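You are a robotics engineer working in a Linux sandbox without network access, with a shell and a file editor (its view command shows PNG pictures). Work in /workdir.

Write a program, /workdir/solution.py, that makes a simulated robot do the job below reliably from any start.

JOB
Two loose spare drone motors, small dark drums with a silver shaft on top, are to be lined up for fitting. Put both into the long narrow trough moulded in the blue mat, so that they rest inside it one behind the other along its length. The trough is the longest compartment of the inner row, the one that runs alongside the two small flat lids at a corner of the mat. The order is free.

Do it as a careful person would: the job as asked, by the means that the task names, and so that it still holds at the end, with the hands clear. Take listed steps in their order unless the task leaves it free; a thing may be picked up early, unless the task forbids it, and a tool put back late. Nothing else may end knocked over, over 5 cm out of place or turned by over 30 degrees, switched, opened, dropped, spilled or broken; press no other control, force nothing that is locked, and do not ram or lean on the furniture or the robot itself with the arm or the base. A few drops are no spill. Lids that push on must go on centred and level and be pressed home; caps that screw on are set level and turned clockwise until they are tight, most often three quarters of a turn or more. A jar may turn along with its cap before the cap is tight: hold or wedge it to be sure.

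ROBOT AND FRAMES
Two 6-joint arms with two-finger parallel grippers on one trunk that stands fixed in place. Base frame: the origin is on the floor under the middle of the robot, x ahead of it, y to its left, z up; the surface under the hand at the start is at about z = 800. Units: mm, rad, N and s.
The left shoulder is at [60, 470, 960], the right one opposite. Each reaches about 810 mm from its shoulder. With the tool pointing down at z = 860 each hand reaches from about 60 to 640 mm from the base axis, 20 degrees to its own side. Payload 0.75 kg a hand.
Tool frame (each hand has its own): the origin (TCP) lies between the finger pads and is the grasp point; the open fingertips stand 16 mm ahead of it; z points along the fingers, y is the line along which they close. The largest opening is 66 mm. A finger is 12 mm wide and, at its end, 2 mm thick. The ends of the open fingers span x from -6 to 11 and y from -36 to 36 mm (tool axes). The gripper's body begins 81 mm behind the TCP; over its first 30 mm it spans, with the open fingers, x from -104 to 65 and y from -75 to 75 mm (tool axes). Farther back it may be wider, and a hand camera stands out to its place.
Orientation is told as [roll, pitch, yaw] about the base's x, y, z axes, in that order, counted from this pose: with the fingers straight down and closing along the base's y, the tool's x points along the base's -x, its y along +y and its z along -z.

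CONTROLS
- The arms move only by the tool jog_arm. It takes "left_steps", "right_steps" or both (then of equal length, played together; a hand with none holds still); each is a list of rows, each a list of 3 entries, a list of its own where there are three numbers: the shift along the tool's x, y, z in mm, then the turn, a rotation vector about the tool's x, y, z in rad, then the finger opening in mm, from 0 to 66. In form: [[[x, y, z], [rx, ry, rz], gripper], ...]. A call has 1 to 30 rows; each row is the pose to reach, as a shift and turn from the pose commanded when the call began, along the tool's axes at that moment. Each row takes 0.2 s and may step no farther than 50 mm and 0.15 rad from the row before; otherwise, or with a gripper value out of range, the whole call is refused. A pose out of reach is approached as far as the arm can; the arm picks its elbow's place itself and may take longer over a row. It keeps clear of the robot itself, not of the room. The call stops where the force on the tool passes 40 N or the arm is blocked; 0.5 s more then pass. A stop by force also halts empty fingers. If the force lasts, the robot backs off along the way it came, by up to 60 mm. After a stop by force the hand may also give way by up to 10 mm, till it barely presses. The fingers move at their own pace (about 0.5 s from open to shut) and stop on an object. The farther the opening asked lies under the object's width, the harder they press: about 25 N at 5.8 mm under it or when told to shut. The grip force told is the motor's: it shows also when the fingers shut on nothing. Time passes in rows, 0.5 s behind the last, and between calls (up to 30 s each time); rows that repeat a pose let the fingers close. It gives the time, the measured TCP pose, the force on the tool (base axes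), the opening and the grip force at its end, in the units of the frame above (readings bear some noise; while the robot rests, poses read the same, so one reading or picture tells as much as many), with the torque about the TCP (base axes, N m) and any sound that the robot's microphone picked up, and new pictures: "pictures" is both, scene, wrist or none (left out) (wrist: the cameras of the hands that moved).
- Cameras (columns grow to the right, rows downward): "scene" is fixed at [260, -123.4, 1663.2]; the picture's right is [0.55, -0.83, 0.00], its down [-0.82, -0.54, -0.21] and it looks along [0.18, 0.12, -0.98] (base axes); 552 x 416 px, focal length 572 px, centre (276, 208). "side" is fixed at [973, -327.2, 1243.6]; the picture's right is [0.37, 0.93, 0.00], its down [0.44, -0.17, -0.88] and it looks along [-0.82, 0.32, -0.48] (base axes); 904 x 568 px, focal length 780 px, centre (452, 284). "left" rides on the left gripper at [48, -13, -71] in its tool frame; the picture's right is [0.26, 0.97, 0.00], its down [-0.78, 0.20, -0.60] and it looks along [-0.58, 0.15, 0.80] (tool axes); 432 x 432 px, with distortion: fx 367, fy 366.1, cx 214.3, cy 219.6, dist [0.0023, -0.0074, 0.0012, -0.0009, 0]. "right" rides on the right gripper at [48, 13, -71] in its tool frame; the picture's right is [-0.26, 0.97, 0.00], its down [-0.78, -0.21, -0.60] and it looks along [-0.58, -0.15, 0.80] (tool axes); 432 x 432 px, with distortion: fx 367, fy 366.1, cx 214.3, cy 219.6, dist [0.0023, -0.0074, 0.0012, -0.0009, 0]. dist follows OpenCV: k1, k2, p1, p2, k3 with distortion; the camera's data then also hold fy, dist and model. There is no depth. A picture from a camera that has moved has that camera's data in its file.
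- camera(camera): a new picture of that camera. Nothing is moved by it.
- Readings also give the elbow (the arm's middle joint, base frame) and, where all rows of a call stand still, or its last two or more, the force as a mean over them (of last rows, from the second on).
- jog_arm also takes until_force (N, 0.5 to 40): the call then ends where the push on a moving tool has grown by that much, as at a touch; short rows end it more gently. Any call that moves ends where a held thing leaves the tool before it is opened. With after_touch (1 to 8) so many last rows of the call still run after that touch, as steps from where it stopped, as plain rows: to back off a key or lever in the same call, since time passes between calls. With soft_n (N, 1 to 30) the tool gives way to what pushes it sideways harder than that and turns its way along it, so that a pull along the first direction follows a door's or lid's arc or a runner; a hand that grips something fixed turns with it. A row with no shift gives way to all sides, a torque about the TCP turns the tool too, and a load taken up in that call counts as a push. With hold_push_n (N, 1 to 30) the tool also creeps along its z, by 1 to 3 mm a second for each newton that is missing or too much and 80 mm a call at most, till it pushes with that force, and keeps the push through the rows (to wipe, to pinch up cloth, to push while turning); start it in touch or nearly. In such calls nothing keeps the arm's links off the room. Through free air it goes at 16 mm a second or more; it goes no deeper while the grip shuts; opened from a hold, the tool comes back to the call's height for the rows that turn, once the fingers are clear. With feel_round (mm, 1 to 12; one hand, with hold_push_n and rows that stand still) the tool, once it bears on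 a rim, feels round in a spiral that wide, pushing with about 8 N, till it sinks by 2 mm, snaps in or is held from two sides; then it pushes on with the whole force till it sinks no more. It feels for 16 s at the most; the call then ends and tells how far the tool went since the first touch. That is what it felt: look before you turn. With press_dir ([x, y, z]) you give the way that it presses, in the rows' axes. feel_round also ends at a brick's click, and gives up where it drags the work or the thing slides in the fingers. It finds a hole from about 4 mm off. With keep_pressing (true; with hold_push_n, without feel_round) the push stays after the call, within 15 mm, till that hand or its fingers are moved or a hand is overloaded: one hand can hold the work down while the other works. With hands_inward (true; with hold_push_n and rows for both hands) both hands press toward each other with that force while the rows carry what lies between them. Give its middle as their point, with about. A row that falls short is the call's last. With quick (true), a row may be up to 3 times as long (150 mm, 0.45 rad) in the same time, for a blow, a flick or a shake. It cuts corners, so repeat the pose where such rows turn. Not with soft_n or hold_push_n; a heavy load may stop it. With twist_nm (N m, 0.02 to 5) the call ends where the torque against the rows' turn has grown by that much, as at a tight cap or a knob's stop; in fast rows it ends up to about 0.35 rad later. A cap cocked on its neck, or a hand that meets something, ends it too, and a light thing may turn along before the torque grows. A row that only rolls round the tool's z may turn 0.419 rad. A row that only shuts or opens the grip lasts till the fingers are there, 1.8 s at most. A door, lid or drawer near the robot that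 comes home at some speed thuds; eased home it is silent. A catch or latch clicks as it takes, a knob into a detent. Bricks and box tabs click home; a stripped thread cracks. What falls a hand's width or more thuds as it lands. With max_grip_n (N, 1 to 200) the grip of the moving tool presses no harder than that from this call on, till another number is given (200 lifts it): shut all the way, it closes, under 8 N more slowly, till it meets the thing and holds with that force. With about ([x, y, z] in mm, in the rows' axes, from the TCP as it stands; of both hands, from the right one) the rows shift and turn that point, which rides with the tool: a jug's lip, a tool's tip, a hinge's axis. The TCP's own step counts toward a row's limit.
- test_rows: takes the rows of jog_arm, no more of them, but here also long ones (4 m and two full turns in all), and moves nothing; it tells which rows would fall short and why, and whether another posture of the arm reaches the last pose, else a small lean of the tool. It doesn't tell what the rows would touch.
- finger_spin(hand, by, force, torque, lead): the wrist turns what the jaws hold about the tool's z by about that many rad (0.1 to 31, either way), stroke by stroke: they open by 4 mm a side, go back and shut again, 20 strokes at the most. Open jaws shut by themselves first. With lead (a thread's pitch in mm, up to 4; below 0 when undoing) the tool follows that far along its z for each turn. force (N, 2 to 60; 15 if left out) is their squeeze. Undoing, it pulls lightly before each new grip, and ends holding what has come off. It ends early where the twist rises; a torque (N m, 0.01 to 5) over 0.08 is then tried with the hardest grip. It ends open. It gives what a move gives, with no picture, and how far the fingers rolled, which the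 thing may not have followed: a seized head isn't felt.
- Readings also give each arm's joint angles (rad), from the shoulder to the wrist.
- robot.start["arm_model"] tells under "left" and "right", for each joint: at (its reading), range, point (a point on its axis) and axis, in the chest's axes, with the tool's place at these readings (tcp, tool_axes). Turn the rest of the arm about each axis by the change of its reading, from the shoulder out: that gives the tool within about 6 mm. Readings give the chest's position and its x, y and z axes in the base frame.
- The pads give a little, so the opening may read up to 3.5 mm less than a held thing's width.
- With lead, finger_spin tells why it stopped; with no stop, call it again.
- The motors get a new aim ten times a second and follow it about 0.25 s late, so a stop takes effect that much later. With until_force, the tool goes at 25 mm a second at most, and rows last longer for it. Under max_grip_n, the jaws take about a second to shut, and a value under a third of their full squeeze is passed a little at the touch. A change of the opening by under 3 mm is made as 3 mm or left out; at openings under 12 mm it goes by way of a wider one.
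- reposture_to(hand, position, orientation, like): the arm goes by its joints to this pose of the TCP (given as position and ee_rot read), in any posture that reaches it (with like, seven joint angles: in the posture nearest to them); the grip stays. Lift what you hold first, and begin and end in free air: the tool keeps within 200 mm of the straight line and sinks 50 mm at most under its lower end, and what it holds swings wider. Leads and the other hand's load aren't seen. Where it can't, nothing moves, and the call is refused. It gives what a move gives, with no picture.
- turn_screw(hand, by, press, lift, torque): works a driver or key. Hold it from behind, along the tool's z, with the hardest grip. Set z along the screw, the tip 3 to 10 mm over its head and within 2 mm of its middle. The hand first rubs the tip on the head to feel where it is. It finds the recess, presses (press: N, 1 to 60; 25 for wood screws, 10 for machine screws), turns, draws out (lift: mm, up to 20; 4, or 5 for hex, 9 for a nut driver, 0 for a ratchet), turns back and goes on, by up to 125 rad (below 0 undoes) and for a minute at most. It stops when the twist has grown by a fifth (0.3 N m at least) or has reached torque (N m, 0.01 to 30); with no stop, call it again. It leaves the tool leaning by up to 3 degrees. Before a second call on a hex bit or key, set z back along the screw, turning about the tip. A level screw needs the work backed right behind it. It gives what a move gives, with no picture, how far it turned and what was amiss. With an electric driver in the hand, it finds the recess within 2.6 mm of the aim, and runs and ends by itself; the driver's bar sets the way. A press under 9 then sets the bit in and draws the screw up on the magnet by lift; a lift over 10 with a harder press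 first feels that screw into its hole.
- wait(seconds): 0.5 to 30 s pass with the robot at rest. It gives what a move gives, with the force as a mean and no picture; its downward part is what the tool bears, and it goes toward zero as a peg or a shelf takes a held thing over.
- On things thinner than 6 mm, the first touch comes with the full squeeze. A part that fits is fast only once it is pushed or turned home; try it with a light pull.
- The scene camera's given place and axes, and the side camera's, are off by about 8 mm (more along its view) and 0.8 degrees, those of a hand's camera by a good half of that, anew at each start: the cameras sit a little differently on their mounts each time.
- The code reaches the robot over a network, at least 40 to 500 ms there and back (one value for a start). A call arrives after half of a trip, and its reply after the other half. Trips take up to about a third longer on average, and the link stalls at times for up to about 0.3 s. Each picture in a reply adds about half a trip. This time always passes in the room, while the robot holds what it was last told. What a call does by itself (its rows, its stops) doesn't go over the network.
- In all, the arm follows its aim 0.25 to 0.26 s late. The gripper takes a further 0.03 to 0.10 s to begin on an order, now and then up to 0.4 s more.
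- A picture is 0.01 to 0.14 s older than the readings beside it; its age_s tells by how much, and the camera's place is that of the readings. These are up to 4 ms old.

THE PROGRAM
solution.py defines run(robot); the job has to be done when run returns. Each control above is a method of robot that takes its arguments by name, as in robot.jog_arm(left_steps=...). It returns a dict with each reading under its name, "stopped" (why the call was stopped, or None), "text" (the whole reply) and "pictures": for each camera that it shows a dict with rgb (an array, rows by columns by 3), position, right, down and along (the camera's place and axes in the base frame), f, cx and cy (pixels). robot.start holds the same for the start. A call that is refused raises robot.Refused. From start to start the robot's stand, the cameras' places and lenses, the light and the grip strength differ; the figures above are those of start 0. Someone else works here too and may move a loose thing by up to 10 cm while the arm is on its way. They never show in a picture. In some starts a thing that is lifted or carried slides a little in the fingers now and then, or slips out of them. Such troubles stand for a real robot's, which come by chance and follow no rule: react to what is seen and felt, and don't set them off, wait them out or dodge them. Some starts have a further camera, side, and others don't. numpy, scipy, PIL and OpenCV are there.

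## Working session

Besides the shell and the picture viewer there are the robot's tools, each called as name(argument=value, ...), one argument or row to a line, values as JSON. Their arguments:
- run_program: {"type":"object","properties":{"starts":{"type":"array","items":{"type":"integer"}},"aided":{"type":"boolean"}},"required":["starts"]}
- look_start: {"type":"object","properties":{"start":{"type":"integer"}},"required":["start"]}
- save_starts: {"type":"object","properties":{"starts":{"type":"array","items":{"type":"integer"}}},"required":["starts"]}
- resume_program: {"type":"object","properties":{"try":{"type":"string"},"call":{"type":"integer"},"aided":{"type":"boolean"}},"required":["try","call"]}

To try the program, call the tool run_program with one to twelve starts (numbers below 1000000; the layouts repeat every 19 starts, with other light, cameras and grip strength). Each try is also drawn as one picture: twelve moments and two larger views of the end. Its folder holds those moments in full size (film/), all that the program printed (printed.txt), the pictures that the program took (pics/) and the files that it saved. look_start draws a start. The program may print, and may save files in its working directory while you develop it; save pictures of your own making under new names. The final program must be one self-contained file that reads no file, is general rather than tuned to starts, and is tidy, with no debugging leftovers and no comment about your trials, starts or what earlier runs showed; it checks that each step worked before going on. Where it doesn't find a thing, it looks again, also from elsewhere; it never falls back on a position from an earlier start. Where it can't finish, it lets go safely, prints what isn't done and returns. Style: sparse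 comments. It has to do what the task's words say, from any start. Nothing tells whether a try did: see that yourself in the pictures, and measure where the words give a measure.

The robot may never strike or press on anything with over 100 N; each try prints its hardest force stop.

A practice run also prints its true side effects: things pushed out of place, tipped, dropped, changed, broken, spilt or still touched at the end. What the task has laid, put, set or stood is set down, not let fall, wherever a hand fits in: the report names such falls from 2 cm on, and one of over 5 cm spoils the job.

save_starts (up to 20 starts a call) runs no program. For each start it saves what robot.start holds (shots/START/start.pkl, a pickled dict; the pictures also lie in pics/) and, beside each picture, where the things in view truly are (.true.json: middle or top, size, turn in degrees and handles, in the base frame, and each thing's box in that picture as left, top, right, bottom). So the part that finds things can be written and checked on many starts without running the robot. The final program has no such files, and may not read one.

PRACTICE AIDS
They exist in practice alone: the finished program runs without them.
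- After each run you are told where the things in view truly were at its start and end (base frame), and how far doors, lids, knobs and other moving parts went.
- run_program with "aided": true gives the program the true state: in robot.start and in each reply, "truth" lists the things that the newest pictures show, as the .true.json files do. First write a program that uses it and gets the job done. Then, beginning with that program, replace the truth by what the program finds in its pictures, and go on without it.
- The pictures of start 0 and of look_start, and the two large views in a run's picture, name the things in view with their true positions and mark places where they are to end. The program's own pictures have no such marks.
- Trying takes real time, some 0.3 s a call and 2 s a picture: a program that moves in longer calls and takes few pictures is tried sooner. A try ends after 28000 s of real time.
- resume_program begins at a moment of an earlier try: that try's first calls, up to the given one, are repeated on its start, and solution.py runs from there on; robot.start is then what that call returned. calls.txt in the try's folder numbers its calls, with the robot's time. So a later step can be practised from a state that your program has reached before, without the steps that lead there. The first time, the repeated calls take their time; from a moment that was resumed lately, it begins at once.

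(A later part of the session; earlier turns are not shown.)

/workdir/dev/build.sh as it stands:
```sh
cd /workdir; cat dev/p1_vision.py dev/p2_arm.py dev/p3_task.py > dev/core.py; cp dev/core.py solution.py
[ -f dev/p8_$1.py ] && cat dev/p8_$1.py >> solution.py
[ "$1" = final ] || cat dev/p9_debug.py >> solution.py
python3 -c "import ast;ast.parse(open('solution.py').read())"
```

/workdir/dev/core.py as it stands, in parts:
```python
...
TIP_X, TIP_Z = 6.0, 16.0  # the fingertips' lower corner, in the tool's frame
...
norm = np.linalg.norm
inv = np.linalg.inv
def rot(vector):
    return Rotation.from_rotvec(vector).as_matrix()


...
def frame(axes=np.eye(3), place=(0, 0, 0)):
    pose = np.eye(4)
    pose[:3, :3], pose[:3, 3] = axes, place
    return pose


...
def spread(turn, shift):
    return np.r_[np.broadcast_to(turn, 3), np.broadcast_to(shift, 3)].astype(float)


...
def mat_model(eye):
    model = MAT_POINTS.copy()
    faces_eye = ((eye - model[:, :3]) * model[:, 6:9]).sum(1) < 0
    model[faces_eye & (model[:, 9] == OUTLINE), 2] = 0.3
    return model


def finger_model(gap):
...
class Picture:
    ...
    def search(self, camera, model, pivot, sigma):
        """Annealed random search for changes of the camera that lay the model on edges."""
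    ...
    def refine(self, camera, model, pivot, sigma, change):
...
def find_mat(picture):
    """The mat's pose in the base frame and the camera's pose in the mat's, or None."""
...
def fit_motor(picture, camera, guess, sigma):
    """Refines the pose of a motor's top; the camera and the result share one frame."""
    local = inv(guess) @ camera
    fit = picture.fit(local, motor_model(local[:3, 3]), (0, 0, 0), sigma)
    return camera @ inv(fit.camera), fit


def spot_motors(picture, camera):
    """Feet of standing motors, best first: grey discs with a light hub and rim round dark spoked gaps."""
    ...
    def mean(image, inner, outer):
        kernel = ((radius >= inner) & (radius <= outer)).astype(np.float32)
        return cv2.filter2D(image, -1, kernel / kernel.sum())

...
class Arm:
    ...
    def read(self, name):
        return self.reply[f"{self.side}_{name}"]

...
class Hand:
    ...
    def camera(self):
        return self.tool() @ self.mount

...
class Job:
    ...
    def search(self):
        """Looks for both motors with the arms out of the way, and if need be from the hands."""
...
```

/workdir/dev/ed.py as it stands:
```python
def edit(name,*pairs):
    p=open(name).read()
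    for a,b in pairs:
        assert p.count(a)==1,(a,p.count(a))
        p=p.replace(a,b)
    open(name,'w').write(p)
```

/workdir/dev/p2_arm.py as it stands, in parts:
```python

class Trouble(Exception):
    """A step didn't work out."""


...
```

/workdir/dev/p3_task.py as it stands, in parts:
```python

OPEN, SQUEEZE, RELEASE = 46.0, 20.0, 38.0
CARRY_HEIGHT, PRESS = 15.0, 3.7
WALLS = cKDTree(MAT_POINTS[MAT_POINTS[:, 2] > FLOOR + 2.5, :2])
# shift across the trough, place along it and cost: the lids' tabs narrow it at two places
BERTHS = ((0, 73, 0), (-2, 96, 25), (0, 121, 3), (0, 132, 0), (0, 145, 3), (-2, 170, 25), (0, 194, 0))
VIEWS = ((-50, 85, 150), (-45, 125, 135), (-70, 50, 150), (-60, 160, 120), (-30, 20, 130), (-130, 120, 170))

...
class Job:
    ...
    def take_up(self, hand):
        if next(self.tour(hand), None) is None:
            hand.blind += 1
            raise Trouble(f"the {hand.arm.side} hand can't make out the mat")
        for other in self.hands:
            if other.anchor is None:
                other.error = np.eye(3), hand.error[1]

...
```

```bash
cd /workdir; cat dev/ed.py; python3 - <<'E'
import sys; sys.path.insert(0,'dev')
from ed import edit
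edit('p1_vision',
('''    def fit(self, camera, model, pivot, sigma):
        """The camera's pose in the model's frame, from a guess that is good to about sigma."""
        pivot = np.asarray(pivot, float)
        starts = [np.zeros(6)] + self.search(camera, model, pivot, sigma)
        return max((self.refine(camera, model, pivot, sigma, start) for start in starts), key=lambda r: r[0])[1]
''','''    def fit(self, camera, model, pivot, sigma, shifts=()):
        """The camera's pose in the model's frame, from a guess that is good to about sigma, as it is or shifted."""
        fits = []
        for shift in [np.zeros(3), *shifts]:
            guess = shifted(camera, shift), model, pivot + shift, sigma
            fits += [self.refine(*guess, start) for start in [np.zeros(6)] + self.search(*guess)]
        return max(fits, key=lambda scored: scored[0])[1]
'''),
('''def nudge(pose''','''def shifted(pose, shift):
    return frame(place=shift) @ pose


def nudge(pose'''),
('''        fits.append((mat, picture.fit(camera, mat_model(camera[:3, 3]), (0, 0, 0), spread(0.02, (6, 6, 12)))))
''','''        depths = np.outer((-25, 25), camera[:3, 2])
        fits.append((mat, picture.fit(camera, mat_model(camera[:3, 3]), (0, 0, 0), spread(0.02, (6, 6, 12)), depths)))
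'''))
edit('p2_arm',
('''def shifted(pose, shift):
    return frame(place=shift) @ pose


''',''),
('''        sigma, least, share = (spread(0.012, 2.5), 80, 0.7) if self.anchor else (spread(0.05, 11), 220, 0.8)
        guess = tool @ self.mount
        fit = self.picture.fit(guess, mat_model(guess[:3, 3]), tool[:3, 3], sigma)
''','''        guess = tool @ self.mount
        if self.anchor:
            sigma, shifts, least, share = spread(0.012, 2.5), (), 80, 0.7
        else:
            sigma, least, share = spread(0.05, (11, 11, 6)), 220, 0.8
            shifts = [rot([0, 0, turn * np.pi / 3]) @ (26, 0, 0) for turn in range(6)]
        fit = self.picture.fit(guess, mat_model(guess[:3, 3]), tool[:3, 3], sigma, shifts)
'''),
('''        fit = self.picture.fit(guess, finger_model(self.arm.read("finger_gap")), (0, 0, TIP_Z), spread(0.007, 7))
''','''        depths = np.outer((-22, -11, 11, 22), guess[:3, 2])
        fit = self.picture.fit(guess, finger_model(self.arm.read("finger_gap")), (0, 0, TIP_Z), spread(0.007, 6), depths)
'''))
E
sh dev/build.sh
cat > dev/t27.py <<'E'
import sys; sys.path.insert(0,'dev')
from core import *; from dbg import *
from multiprocessing import Pool
cv2.setNumThreads(1)
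A=pickle.load(open('/tmp/first.pkl','rb'))
def job(k):
    name,data,cam,mount=A[k]; pic=Picture(data); rng=np.random.default_rng(k); out=[]
    tool=cam@inv(mount)
    for R,deg in ((10,5),(30,7),(42,7)):
        for _ in range(1):
            a=rng.uniform(0,7); v=rng.standard_normal(3); v*=np.radians(deg)/norm(v)
            t=nudge(tool,tool[:3,3],np.r_[v,R*np.cos(a),R*np.sin(a),rng.normal(0,3)]); g=t@mount
            t0=time.process_time()
            fit=pic.fit(g,mat_model(g[:3,3]),t[:3,3],spread(0.05,(11,11,6)),[rot([0, 0, turn * np.pi / 3]) @ (26, 0, 0) for turn in range(6)])
            err=norm((fit.camera@inv(mount)-tool)[:3,3]); ok=fit.count>=220 and fit.share>0.8
            out.append((R,ok,err<1.5,fit.count,fit.share,err,time.process_time()-t0))
    return out
with Pool(2) as p: res=np.array(sum(p.map(job,range(len(A))),[]),float)
for R in (10,30,42):
    r=res[res[:,0]==R]
    print(R,'good',int((r[:,1]*r[:,2]).sum()),'false',int((r[:,1]*(1-r[:,2])).sum()),'none',int((1-r[:,1]).sum()))
np.set_printoptions(precision=2); print(res[(res[:,1]==1)&(res[:,2]==0)]); print(res[:,-1].mean())
E
time OMP_NUM_THREADS=1 python3 dev/t27.py
```

```text
def edit(name,*pairs):
    p=open(name).read()
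    for a,b in pairs:
        assert p.count(a)==1,(a,p.count(a))
        p=p.replace(a,b)
    open(name,'w').write(p)Traceback (most recent call last):
  File "<stdin>", line 3, in <module>
  File "/workdir/dev/ed.py", line 2, in edit
    p=open(name).read()
      ~~~~^^^^^^
FileNotFoundError: [Errno 2] No such file or directory: 'p1_vision'
multiprocessing.pool.RemoteTraceback: 
"""
Traceback (most recent call last):
  File "/workdir/dev/t27.py", line 14, in job
    fit=pic.fit(g,mat_model(g[:3,3]),t[:3,3],spread(0.05,(11,11,6)),[rot([0, 0, turn * np.pi / 3]) @ (26, 0, 0) for turn in range(6)])
TypeError: Picture.fit() takes 5 positional arguments but 6 were given
"""

The above exception was the direct cause of the following exception:

Traceback (most recent call last):
  File "/workdir/dev/t27.py", line 18, in <module>
    with Pool(2) as p: res=np.array(sum(p.map(job,range(len(A))),[]),float)
                                        ~~~~~^^^^^^^^^^^^^^^^^^^
TypeError: Picture.fit() takes 5 positional arguments but 6 were given

real	0m0.488s
user	0m0.438s
sys	0m0.091s
```

```bash
cd /workdir; python3 - <<'E'
import sys; sys.path.insert(0,'dev')
from ed import edit
edit('dev/p1_vision.py',
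('''    def fit(self, camera, model, pivot, sigma):
        """The camera's pose in the model's frame, from a guess that is good to about sigma."""
        pivot = np.asarray(pivot, float)
        starts = [np.zeros(6)] + self.search(camera, model, pivot, sigma)
        return max((self.refine(camera, model, pivot, sigma, start) for start in starts), key=lambda r: r[0])[1]
''','''    def fit(self, camera, model, pivot, sigma, shifts=()):
        """The camera's pose in the model's frame, from a guess that is good to about sigma, as it is or shifted."""
        fits = []
        for shift in [np.zeros(3), *shifts]:
            guess = shifted(camera, shift), model, pivot + shift, sigma
            fits += [self.refine(*guess, start) for start in [np.zeros(6)] + self.search(*guess)]
        return max(fits, key=lambda scored: scored[0])[1]
'''),
('''def nudge(pose''','''def shifted(pose, shift):
    return frame(place=shift) @ pose


def nudge(pose'''),
('''        fits.append((mat, picture.fit(camera, mat_model(camera[:3, 3]), (0, 0, 0), spread(0.02, (6, 6, 12)))))
''','''        depths = np.outer((-25, 25), camera[:3, 2])
        fits.append((mat, picture.fit(camera, mat_model(camera[:3, 3]), (0, 0, 0), spread(0.02, (6, 6, 12)), depths)))
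'''))
edit('dev/p2_arm.py',
('''def shifted(pose, shift):
    return frame(place=shift) @ pose


''',''),
('''        sigma, least, share = (spread(0.012, 2.5), 80, 0.7) if self.anchor else (spread(0.05, 11), 220, 0.8)
        guess = tool @ self.mount
        fit = self.picture.fit(guess, mat_model(guess[:3, 3]), tool[:3, 3], sigma)
''','''        guess = tool @ self.mount
        if self.anchor:
            sigma, shifts, least, share = spread(0.012, 2.5), (), 80, 0.7
        else:
            sigma, least, share = spread(0.05, (11, 11, 6)), 220, 0.8
            shifts = [rot([0, 0, turn * np.pi / 3]) @ (26, 0, 0) for turn in range(6)]
        fit = self.picture.fit(guess, mat_model(guess[:3, 3]), tool[:3, 3], sigma, shifts)
'''),
('''        fit = self.picture.fit(guess, finger_model(self.arm.read("finger_gap")), (0, 0, TIP_Z), spread(0.007, 7))
''','''        depths = np.outer((-22, -11, 11, 22), guess[:3, 2])
        fit = self.picture.fit(guess, finger_model(self.arm.read("finger_gap")), (0, 0, TIP_Z), spread(0.007, 6), depths)
'''))
E
sh dev/build.sh
time OMP_NUM_THREADS=1 python3 dev/t27.py; ls shots; ls shots/0 shots/0/pics
```

```text
10 good 40 false 1 none 0
30 good 37 false 4 none 0
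42 good 33 false 8 none 0
[[ 42.     1.     0.   473.     0.98   2.33   2.27]
 [ 30.     1.     0.   444.     0.99   2.5    2.27]
 [ 42.     1.     0.   486.     0.99   1.53   2.21]
 [ 42.     1.     0.   452.     1.     1.73   2.32]
 [ 42.     1.     0.   438.     1.     2.     2.35]
 [ 30.     1.     0.   446.     0.99   1.92   2.62]
 [ 42.     1.     0.   447.     1.     1.65   2.46]
 [ 30.     1.     0.   473.     0.99   2.35   2.43]
 [ 42.     1.     0.   475.     0.99   2.11   2.27]
 [ 42.     1.     0.   484.     0.98   1.57   2.33]
 [ 10.     1.     0.   487.     0.98   1.79   2.33]
 [ 30.     1.     0.   431.     0.99   1.59   2.24]
 [ 42.     1.     0.   432.     1.     2.18   2.31]]
2.4004262939268304
0
1
10
11
12
13
14
15
16
17
18
19
2
3
4
5
6
7
8
9
shots/0:
pics
start.pkl

shots/0/pics:
000_left.json
000_left.png
000_left.true.json
000_right.json
000_right.png
000_right.true.json
000_scene.json
000_scene.png
000_scene.true.json
000_side.json
000_side.png
000_side.true.json
real	2m47.621s
user	4m47.127s
sys	0m8.842s
```

```bash
cd /workdir; cat > dev/t28.py <<'E'
import sys; sys.path.insert(0,'dev')
from core import *; from dbg import *
from multiprocessing import Pool
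cv2.setNumThreads(1)
A=[]
for f in sorted(glob.glob('runs/01[012]_*/log.pkl')+glob.glob('runs/009_*/log.pkl')):
    LOG,LOOKS=pickle.load(open(f,'rb'))
    sc=[r['pictures']['scene'] for n,k,r in LOG if n=='camera' and 'scene' in r['pictures']]
    A.append((f[5:-8],sc[0],sc[-1]))
def job(k):
    name,d0,d1=A[k]; rng=np.random.default_rng(k); s=name
    for d in (d0,d1):
        pic=Picture(d); t=time.process_time(); r=find_mat(pic); t=time.process_time()-t
        if r is None: s+=' NONE'; continue
        mat,cam=r; feet=spot_motors(pic,cam)
        true=mat@cam
        v=rng.standard_normal(3); v*=np.radians(2)/norm(v)
        pic.told=nudge(true,true[:3,3],np.r_[v,true[:3,2]*rng.choice([-42,42])+rng.normal(0,8,3)])
        r2=find_mat(pic)
        if r2 is None: s+=' none2'; continue
        f2=spot_motors(pic,r2[1])
        s+=f' | t{t:.1f} n{len(feet)} n{len(f2)} d{max(min(norm(a-b) for b in f2) for a in feet[:2]):.1f}'
    return s
with Pool(2) as p:
    for l in p.map(job,range(len(A))): print(l)
E
time OMP_NUM_THREADS=1 python3 dev/t28.py
```

```text
009_start0 | t3.2 n2 n2 d0.0 | t3.0 n2 n2 d0.0
009_start1 | t2.0 n2 n2 d1.0 | t2.4 n2 n2 d1.0
009_start2 | t2.3 n2 n2 d0.0 | t2.2 n2 n2 d0.0
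009_start3 | t2.7 n2 n2 d1.0 | t2.2 n2 n2 d1.0
009_start4 | t2.2 n2 n2 d0.0 | t2.1 n2 n2 d0.0
009_start5 | t2.4 n2 n2 d1.0 | t2.4 n2 n2 d0.0
010_start10 | t2.4 n2 n2 d0.0 | t2.4 n2 n2 d0.0
010_start11 | t2.9 n2 n2 d1.0 | t2.5 n2 n2 d1.0
010_start12 | t2.0 n2 n2 d0.0 | t2.1 n2 n2 d0.0
010_start5 | t3.0 n2 n2 d1.0 | t2.3 n2 n2 d0.0
010_start6 | t3.1 n2 n2 d0.0 | t3.1 n2 n2 d0.0
010_start7 | t2.7 n2 n2 d0.0 | t2.7 n2 n2 d0.0
010_start8 | t2.2 n2 n2 d0.0 | t2.2 n2 n2 d1.0
010_start9 | t2.7 n2 n2 d0.0 | t2.2 n2 n2 d1.0
011_start13 | t2.8 n2 n2 d0.0 | t3.0 n2 n2 d0.0
011_start14 | t2.7 n2 n2 d1.0 | t2.4 n2 n2 d0.0
011_start15 | t3.1 n2 n2 d0.0 | t2.1 n2 n2 d1.0
011_start16 | t2.2 n2 n2 d0.0 | t2.1 n2 n2 d0.0
011_start17 | t2.0 n2 n2 d1.0 | t2.1 n2 n2 d0.0
011_start18 | t2.1 n2 n2 d1.0 | t2.0 n2 n2 d0.0
012_start10 | t2.7 n2 n2 d0.0 | t2.9 n2 n2 d0.0
012_start15 | t2.1 n2 n2 d0.0 | t2.0 n2 n2 d1.0
012_start16 | t2.3 n2 n2 d0.0 | t2.9 n2 n2 d1.0
012_start19 | t2.6 n2 n2 d1.0 | t2.7 n2 n2 d1.4
012_start20 | t2.2 n2 n2 d0.0 | t2.3 n2 n2 d0.0
012_start21 | t2.3 n2 n2 d0.0 | t3.8 n2 n2 d0.0
012_start22 | t2.2 n2 n2 d0.0 | t2.0 n2 n2 d0.0
012_start23 | t1.9 n2 n2 d0.0 | t1.9 n2 n2 d1.0
012_start24 | t2.4 n2 n2 d1.0 | t2.5 n2 n2 d1.0
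012_start25 | t2.6 n2 n2 d0.0 | t2.5 n2 n2 d0.0
real	2m38.340s
user	4m51.499s
sys	0m10.150s
```

```bash
cd /workdir; cat dev/summ.py; python3 dev/summ.py 012 | cut -c1-260; grep -v "look\|#" runs/012_start20/trace.txt | cut -c1-200; echo; grep -v "look\|#" runs/012_start25/trace.txt | cut -c1-200
```

```text
import sys,re,glob,numpy as np
for d in sorted(glob.glob(f'runs/{sys.argv[1]}_*'),key=lambda d:int(d.split('start')[1])):
    t=open(d+'/trace.txt').read()
    F=[np.linalg.norm(eval(m)) for m in re.findall(r' F (\[.*?\])',t)]
    nums=lambda s:[float(x) for x in re.findall(r'-?\d+\.?\d*',s)]
    plans=[(l.split()[1][0],)+tuple(int(x) for x in np.array(nums(l))[[0,1,4,6,7,8]]) for l in t.split('\n') if l.startswith('plan')]
    L=t.split('\n')
    print(d[5:],'Fmax %.0f'%max(F),'nofix',t.count('look False'),'picks',t.count('\npick'),'places',t.count('\nplace'),'depth',[nums(l)[-1] for l in L if l.startswith('pick -')],' '.join('%s(%d,%d)>%d l%d h%d/%d'%p for p in plans))
012_start10 Fmax 29 nofix 0 picks 8 places 6 depth [3.3, 2.7] r(-8,185)>73 l19 h12/12 r(14,116)>132 l25 h12/12
012_start15 Fmax 31 nofix 0 picks 8 places 6 depth [3.0, 2.7] r(-6,184)>73 l16 h12/12 r(13,116)>132 l22 h12/12
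012_start16 Fmax 31 nofix 0 picks 9 places 6 depth [2.9, 3.4] l(-8,185)>194 l19 h-12/-12 r(12,115)>73 l22 h12/12 l(-76,163)>194 l16 h-12/-12
012_start19 Fmax 25 nofix 0 picks 8 places 6 depth [3.0, 2.9] r(-8,185)>132 l16 h12/12 r(14,115)>73 l16 h12/12
012_start20 Fmax 31 nofix 0 picks 12 places 5 depth [2.8, 2.1, 5.5] r(-6,185)>73 l19 h12/12 r(14,116)>132 l25 h12/12 r(80,131)>132 l25 h0/12
012_start21 Fmax 32 nofix 0 picks 9 places 6 depth [2.6, 2.8] l(-8,184)>194 l22 h-12/-12 r(12,115)>73 l22 h12/12 l(-74,168)>194 l22 h-12/-12
012_start22 Fmax 26 nofix 0 picks 8 places 7 depth [3.4, 3.1] r(-8,186)>73 l16 h12/12 r(14,116)>132 l19 h12/12
012_start23 Fmax 33 nofix 87 picks 8 places 4 depth [2.1, 3.0] l(-6,186)>194 l31 h-12/-12 r(14,117)>73 l16 h12/12
012_start24 Fmax 31 nofix 0 picks 8 places 6 depth [2.9, 3.0] l(-6,184)>194 l22 h-12/-12 r(14,116)>73 l22 h12/12
012_start25 Fmax 28 nofix 0 picks 16 places 7 depth [3.3, 3.3, 3.2, 4.5] r(-8,186)>132 l16 h12/12 r(48,139)>132 l16 h12/12 r(13,115)>73 l16 h12/12 r(83,70)>73 l22 h24/12
loose [Motor(foot=array([ -6.5, 185. ,   2. ]), seated=False), Motor(foot=array([ 14.5, 116. ,   2. ]), seated=False)]
plan right [ -6. 185.   2.] [89.25 73.    2.  ] [19. 12. 12.] 46.0
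pick 90 [ -6.5 185.3   2. ] [-0.1  1.8] [-1.6 -0.2 88.6] -79.5
pick 42 [ -6.6 185.9   2.2] [0. 1.] [ 1.1  1.7 40.4] -35.2
pick 10 [ -6.5 186.1   2.1] [0.1 0.5] [1.2 1.4 9.3] -6.0
pick -3.7 [ -6.2 186.3   2. ] [0.2 0. ] [ 1.6 -0.7 -0.3] 2.8
held [ 1.2 -0.2  1.1] [ -6.4 186.4   2.2] [-0.1 -0.2] 2.6
held [ 1.2 -0.2  1.1] [ -6.6 185.5  16. ] [0.4 0.8] 2.6
held [ 1.3 -0.2  0.8] [87.2 73.  16.9] [ 0.2 -0.3] 2.8
place 15.0 [-2.1  0.  14.9]
held [ 1.4 -0.1  0.7] [87.  74.2  9.9] [0.4 0. ] 2.9
place 8.5 [-2.2  1.2  7.9]
held [ 1.4 -0.1  0.6] [90.  74.5  2.2] [-0.1 -0.2] 3.0
place -3.7 [0.7 1.5 0.2]
set down at [90.1 75.3  3.3] [-0.   0.3]
plan right [ 14. 116.   2.] [ 89.25 132.     2.  ] [25. 12. 12.] 46.0
pick 90 [ 13.6 115.5   2.1] [-0.4  0.6] [ 4.4 -0.9 92.1] -81.9
pick 42 [ 12.7 115.6   2.7] [-0.   0.6] [ 0.5  2.7 40.7] -33.9
pick 10 [ 13.2 115.8   2.2] [0.  0.3] [-1.5  0.5  9.4] -4.8
pick -3.7 [ 12.9 115.6   2.4] [ 0.2 -0. ] [ 0.5 -1.2  0.8] 2.1
held [-0.4 -0.3  2.5] [ 14.  116.7   2.5] [-0.4 -0.4] 1.9
held [-0.2 -0.2  2.3] [ 13.6 116.5  17.9] [-0.2 -0.4] 2.0
Trouble: the motor has slipped.
plan right [ 80. 131.   2.] [ 89.25 132.     2.  ] [25.  0. 12.] 46.0
pick 90 [ 79.5 130.9   2.5] [10.   0.1] [ 0.1 -0.6 90.7] -68.8
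pick 42 [ 78.5 130.9   2.9] [11.3 -0. ] [ 0.6  2.5 39. ] -26.1
pick 10 [ 78.4 131.3   2.9] [11.6 -0.2] [0.3 0.8 8.8] -1.6
pick -3.7 [ 78.2 131.3   3.1] [11.8 -0.1] [-0.  -0.9  0.4] 5.5
held [-5.1 -0.3  3. ] [ 79.5 132.5   2.1] [15.1 -0.3] 4.1
held [-5.3 -0.3  3.7] [ 80.3 133.2  14.7] [16.2 -0.7] 3.7
held [-5.4 -0.4  3.8] [ 89.4 130.4  12.1] [16.2  3.1] 3.7
place 15.0 [ 0.2 -1.6 10.1]
held [-5.5 -0.3  3.8] [ 89.1 133.5   1.1] [15.   3.1] 3.7
place -3.7 [-0.1  1.5 -0.9]
set down at [ 88.6 133.5   1.3] [-1.5  0.2]
loose [Motor(foot=array([91.5, 77. ,  2. ]), seated=True), Motor(foot=array([ 87.5, 134. ,   2. ]), seated=True)]
Both motors rest in the trough.

loose [Motor(foot=array([ -7.5, 186. ,   2. ]), seated=False), Motor(foot=array([ 11.5, 116. ,   2. ]), seated=False)]
plan right [ -8. 186.   2.] [ 89.25 132.     2.  ] [16. 12. 12.] 46.0
pick 90 [ -6.5 185.4   2.3] [-0.3  1. ] [-3.  -0.1 86.3] -79.0
pick 42 [ -6.2 185.5   1.8] [-0.4  0.8] [ 1.1  1.4 41.1] -36.6
pick 10 [ -6.3 185.4   2. ] [-0.3  0.1] [-0.1  1.2  9.2] -5.7
pick -3.7 [ -6.1 186.4   1.9] [-0.  -0.1] [ 2.   0.3 -0.8] 3.3
held [ 4.4 -0.   1. ] [ -6.7 186.4   2.2] [-0.2  0.4] 1.9
held [ 4.4 -0.   0.9] [ -4.8 186.9  17. ] [-0.3  1.3] 1.9
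Trouble: the right arm was stopped: stopped in row 10 (right hand): the held thing left the tool; the commanded pose is now the measured one.
EXP [[12.5, 116.0], [48.5, 139.0]]
loose [Motor(foot=array([ 12.5, 116. ,   2. ]), seated=False), Motor(foot=array([ 48.5, 139. ,   2. ]), seated=False)]
plan right [ 48. 139.   2.] [ 89.25 132.     2.  ] [16. 12. 12.] 46.0
pick 90 [ 49.3 138.8   2.8] [-0.6  0.9] [-0.3  4.3 91.2] -84.3
pick 42 [ 49.1 138.7   2.9] [-0.5  0.5] [ 0.8  1.4 42.3] -37.8
pick 10 [ 49.5 138.9   2.3] [-0.3 -0. ] [ 1.8 -0.2 10.3] -7.3
pick -3.7 [ 49.5 138.8   2.3] [-0.1 -0.1] [ 0.8 -1.2 -0.5] 3.3
held [ 1.4 -0.1  1.1] [ 49.3 140.6   2.2] [-0.5  0.1] 2.6
held [ 1.4 -0.1  1.2] [ 49.8 141.5  18. ] [-0.4  0.2] 2.5
held [ 1.5 -0.   0.9] [ 86.1 131.5  15. ] [-0.   0.6] 2.7
place 15.0 [-3.2 -0.5 13. ]
held [1.5 0.  0.9] [ 88.8 128.9   9.3] [-0.1  0.6] 2.8
place 8.5 [-0.4 -3.1  7.3]
held [1.6 0.  0.8] [ 89.3 137.1   2.8] [-0.2  0.2] 2.9
place -3.7 [0.1 5.1 0.8]
set down at [ 89.1 139.7   3.2] [-0.2  0.1]
plan right [ 13. 115.   1.] [89.25 73.    2.  ] [16. 12. 12.] 46.0
pick 90 [ 14.  115.4   1.8] [-1.5  0.5] [ 1.6 -2.2 94.1] -88.0
pick 42 [ 13.3 115.3   2.3] [-0.4  0.4] [ 1.   1.6 39.6] -35.2
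pick 10 [ 13.3 115.6   2.3] [-0.4  0.1] [-0.3  1.9  8.3] -4.8
pick -3.7 [ 13.1 115.4   2.4] [-0.1 -0.2] [ 0.8  0.  -0.4] 3.2
held [ 1.4 -0.2  0.6] [ 14.3 116.2   2.2] [-0.5 -1. ] 3.1
held [ 1.5 -0.2  0.4] [ 13.6 115.5  18.1] [-0.5 -0.4] 3.2
held [ 6.6  0.1 12.7] [80.1 74.3  3.3] [16.3  1.3] -10.6
place 15.0 [-9.2  1.3  1.3]
Trouble: the right arm was stopped: stopped in row 4 (right hand): the held thing left the tool; the commanded pose is now the measured one.
plan right [83. 70.  3.] [89.25 73.    2.  ] [22. 24. 12.] 38.0
pick 90 [83.5 70.2  2.3] [7.9 0.2] [ 2.7 -0.8 93.7] -77.8
pick 42 [83.  70.2  2.3] [ 9.  -0.3] [-2.3  2.4 38. ] -26.6
pick 10 [83.2 70.2  1.9] [9.6 0.1] [-1.8  0.1  8.4] -1.0
pick -3.7 [83.3 70.1  1.8] [ 9.7 -0. ] [1.4 0.  0.1] 4.5
held [-1.6 -0.8  1.2] [84.1 71.   1.1] [ 9.2 -0.5] 3.6
held [-1.4 -0.9  1. ] [82.9 70.7 17.7] [ 9.4 -0.2] 3.7
held [-1.4 -0.8  1. ] [85.1 73.3 13.2] [10.4 -1.7] 3.7
place 15.0 [-4.1  0.3 11.2]
held [-1.4 -0.8  0.9] [90.6 72.9 10.9] [ 9.7 -2.3] 3.8
place 8.5 [ 1.3 -0.1  8.9]
held [-1.1 -0.7  0.7] [91.5 75.   1.7] [ 7.7 -2.6] 3.9
place -3.7 [ 2.3  2.  -0.3]
set down at [91.4 75.4  2.4] [-0.7  0.2]
loose [Motor(foot=array([90.5, 76. ,  2. ]), seated=True), Motor(foot=array([ 88.5, 140. ,   2. ]), seated=True)]
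Both motors rest in the trough.
```

```bash
cd /workdir; python3 - <<'E'
import sys; sys.path.insert(0,'dev')
from ed import edit
edit('dev/p3_task.py',
('''raise Trouble(f"the {hand.arm.side} hand can't make out the mat")''',
 '''raise Trouble(f"the {hand.arm.side} hand can't make out {'its fingers' if hand.mount is None else 'the mat'}")'''),
('''OPEN, SQUEEZE, RELEASE = 46.0, 20.0, 38.0
CARRY''','''CARRY'''))
edit('dev/p2_arm.py',
('''

class Trouble(''','''

OPEN, SQUEEZE, RELEASE = 46.0, 20.0, 38.0


class Trouble('''))
E
cat > dev/build.sh <<'E'
cd /workdir; cat dev/p1_vision.py dev/p2_arm.py dev/p3_task.py > dev/core.py; cp dev/core.py solution.py
[ -f dev/p8_$1.py ] && cat dev/p8_$1.py >> solution.py
if [ "$1" = final ]; then grep -vE '^ *print\("(pick|held|place|set down at|loose|plan)"' dev/core.py > solution.py; else cat dev/p9_debug.py >> solution.py; fi
python3 -c "import ast;ast.parse(open('solution.py').read())"
E
sh dev/build.sh final; grep -n "print" solution.py; awk 'length>120' solution.py; sh dev/build.sh
cat > dev/t29.py <<'E'
import sys; sys.path.insert(0,'dev')
from core import *; from dbg import *
A=pickle.load(open('/tmp/first.pkl','rb')); name,data,cam,mount=A[0]; pic=Picture(data)
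for place in ((0,0,18),(900,0,18),(-900,0,18),(0,0,900),cam[:3,3],cam[:3,3]-(0,0,30),(0,400,18)):
    top,fit=fit_motor(pic,cam,frame(place=place),spread((.15,.15,1e-3),4)); print(fit.count,fit.share)
for v in (0,128,255):
    d=dict(data); d['rgb']=np.full_like(data['rgb'],v); p=Picture(d)
    print(find_mat(p),spot_motors(p,cam),p.fit(cam,mat_model(cam[:3,3]),cam[:3,3],spread(.05,11))[1:3],p.fit(mount,finger_model(46),(0,0,16),spread(.007,6))[1:3])
E
python3 dev/t29.py
```

```text
931:                print(f"Trouble: {trouble}.")
936:                print("Both motors rest in the trough.")
939:            print(f"Trouble: {trouble}.")
942:    print(f"Not done: {job.seated()} of the 2 motors are known to rest in the trough.")
        valid = np.choose(kinds[:, None], [high & low, high & ~low, ~high, high & ~low]) & inside[:, 12:] & inside[:, :-12]
        fit = self.picture.fit(guess, finger_model(self.arm.read("finger_gap")), (0, 0, TIP_Z), spread(0.007, 6), depths)
            raise Trouble(f"the {hand.arm.side} hand can't make out {'its fingers' if hand.mount is None else 'the mat'}")
0 0.0
0 0.0
0 0.0
0 0.0
0 0.0
0 0.0
0 0.0
None [] (0, np.float64(0.0)) (0, np.float64(0.0))
None [] (0, np.float64(0.0)) (0, np.float64(0.0))
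None [] (0, np.float64(0.0)) (0, np.float64(0.0))
```

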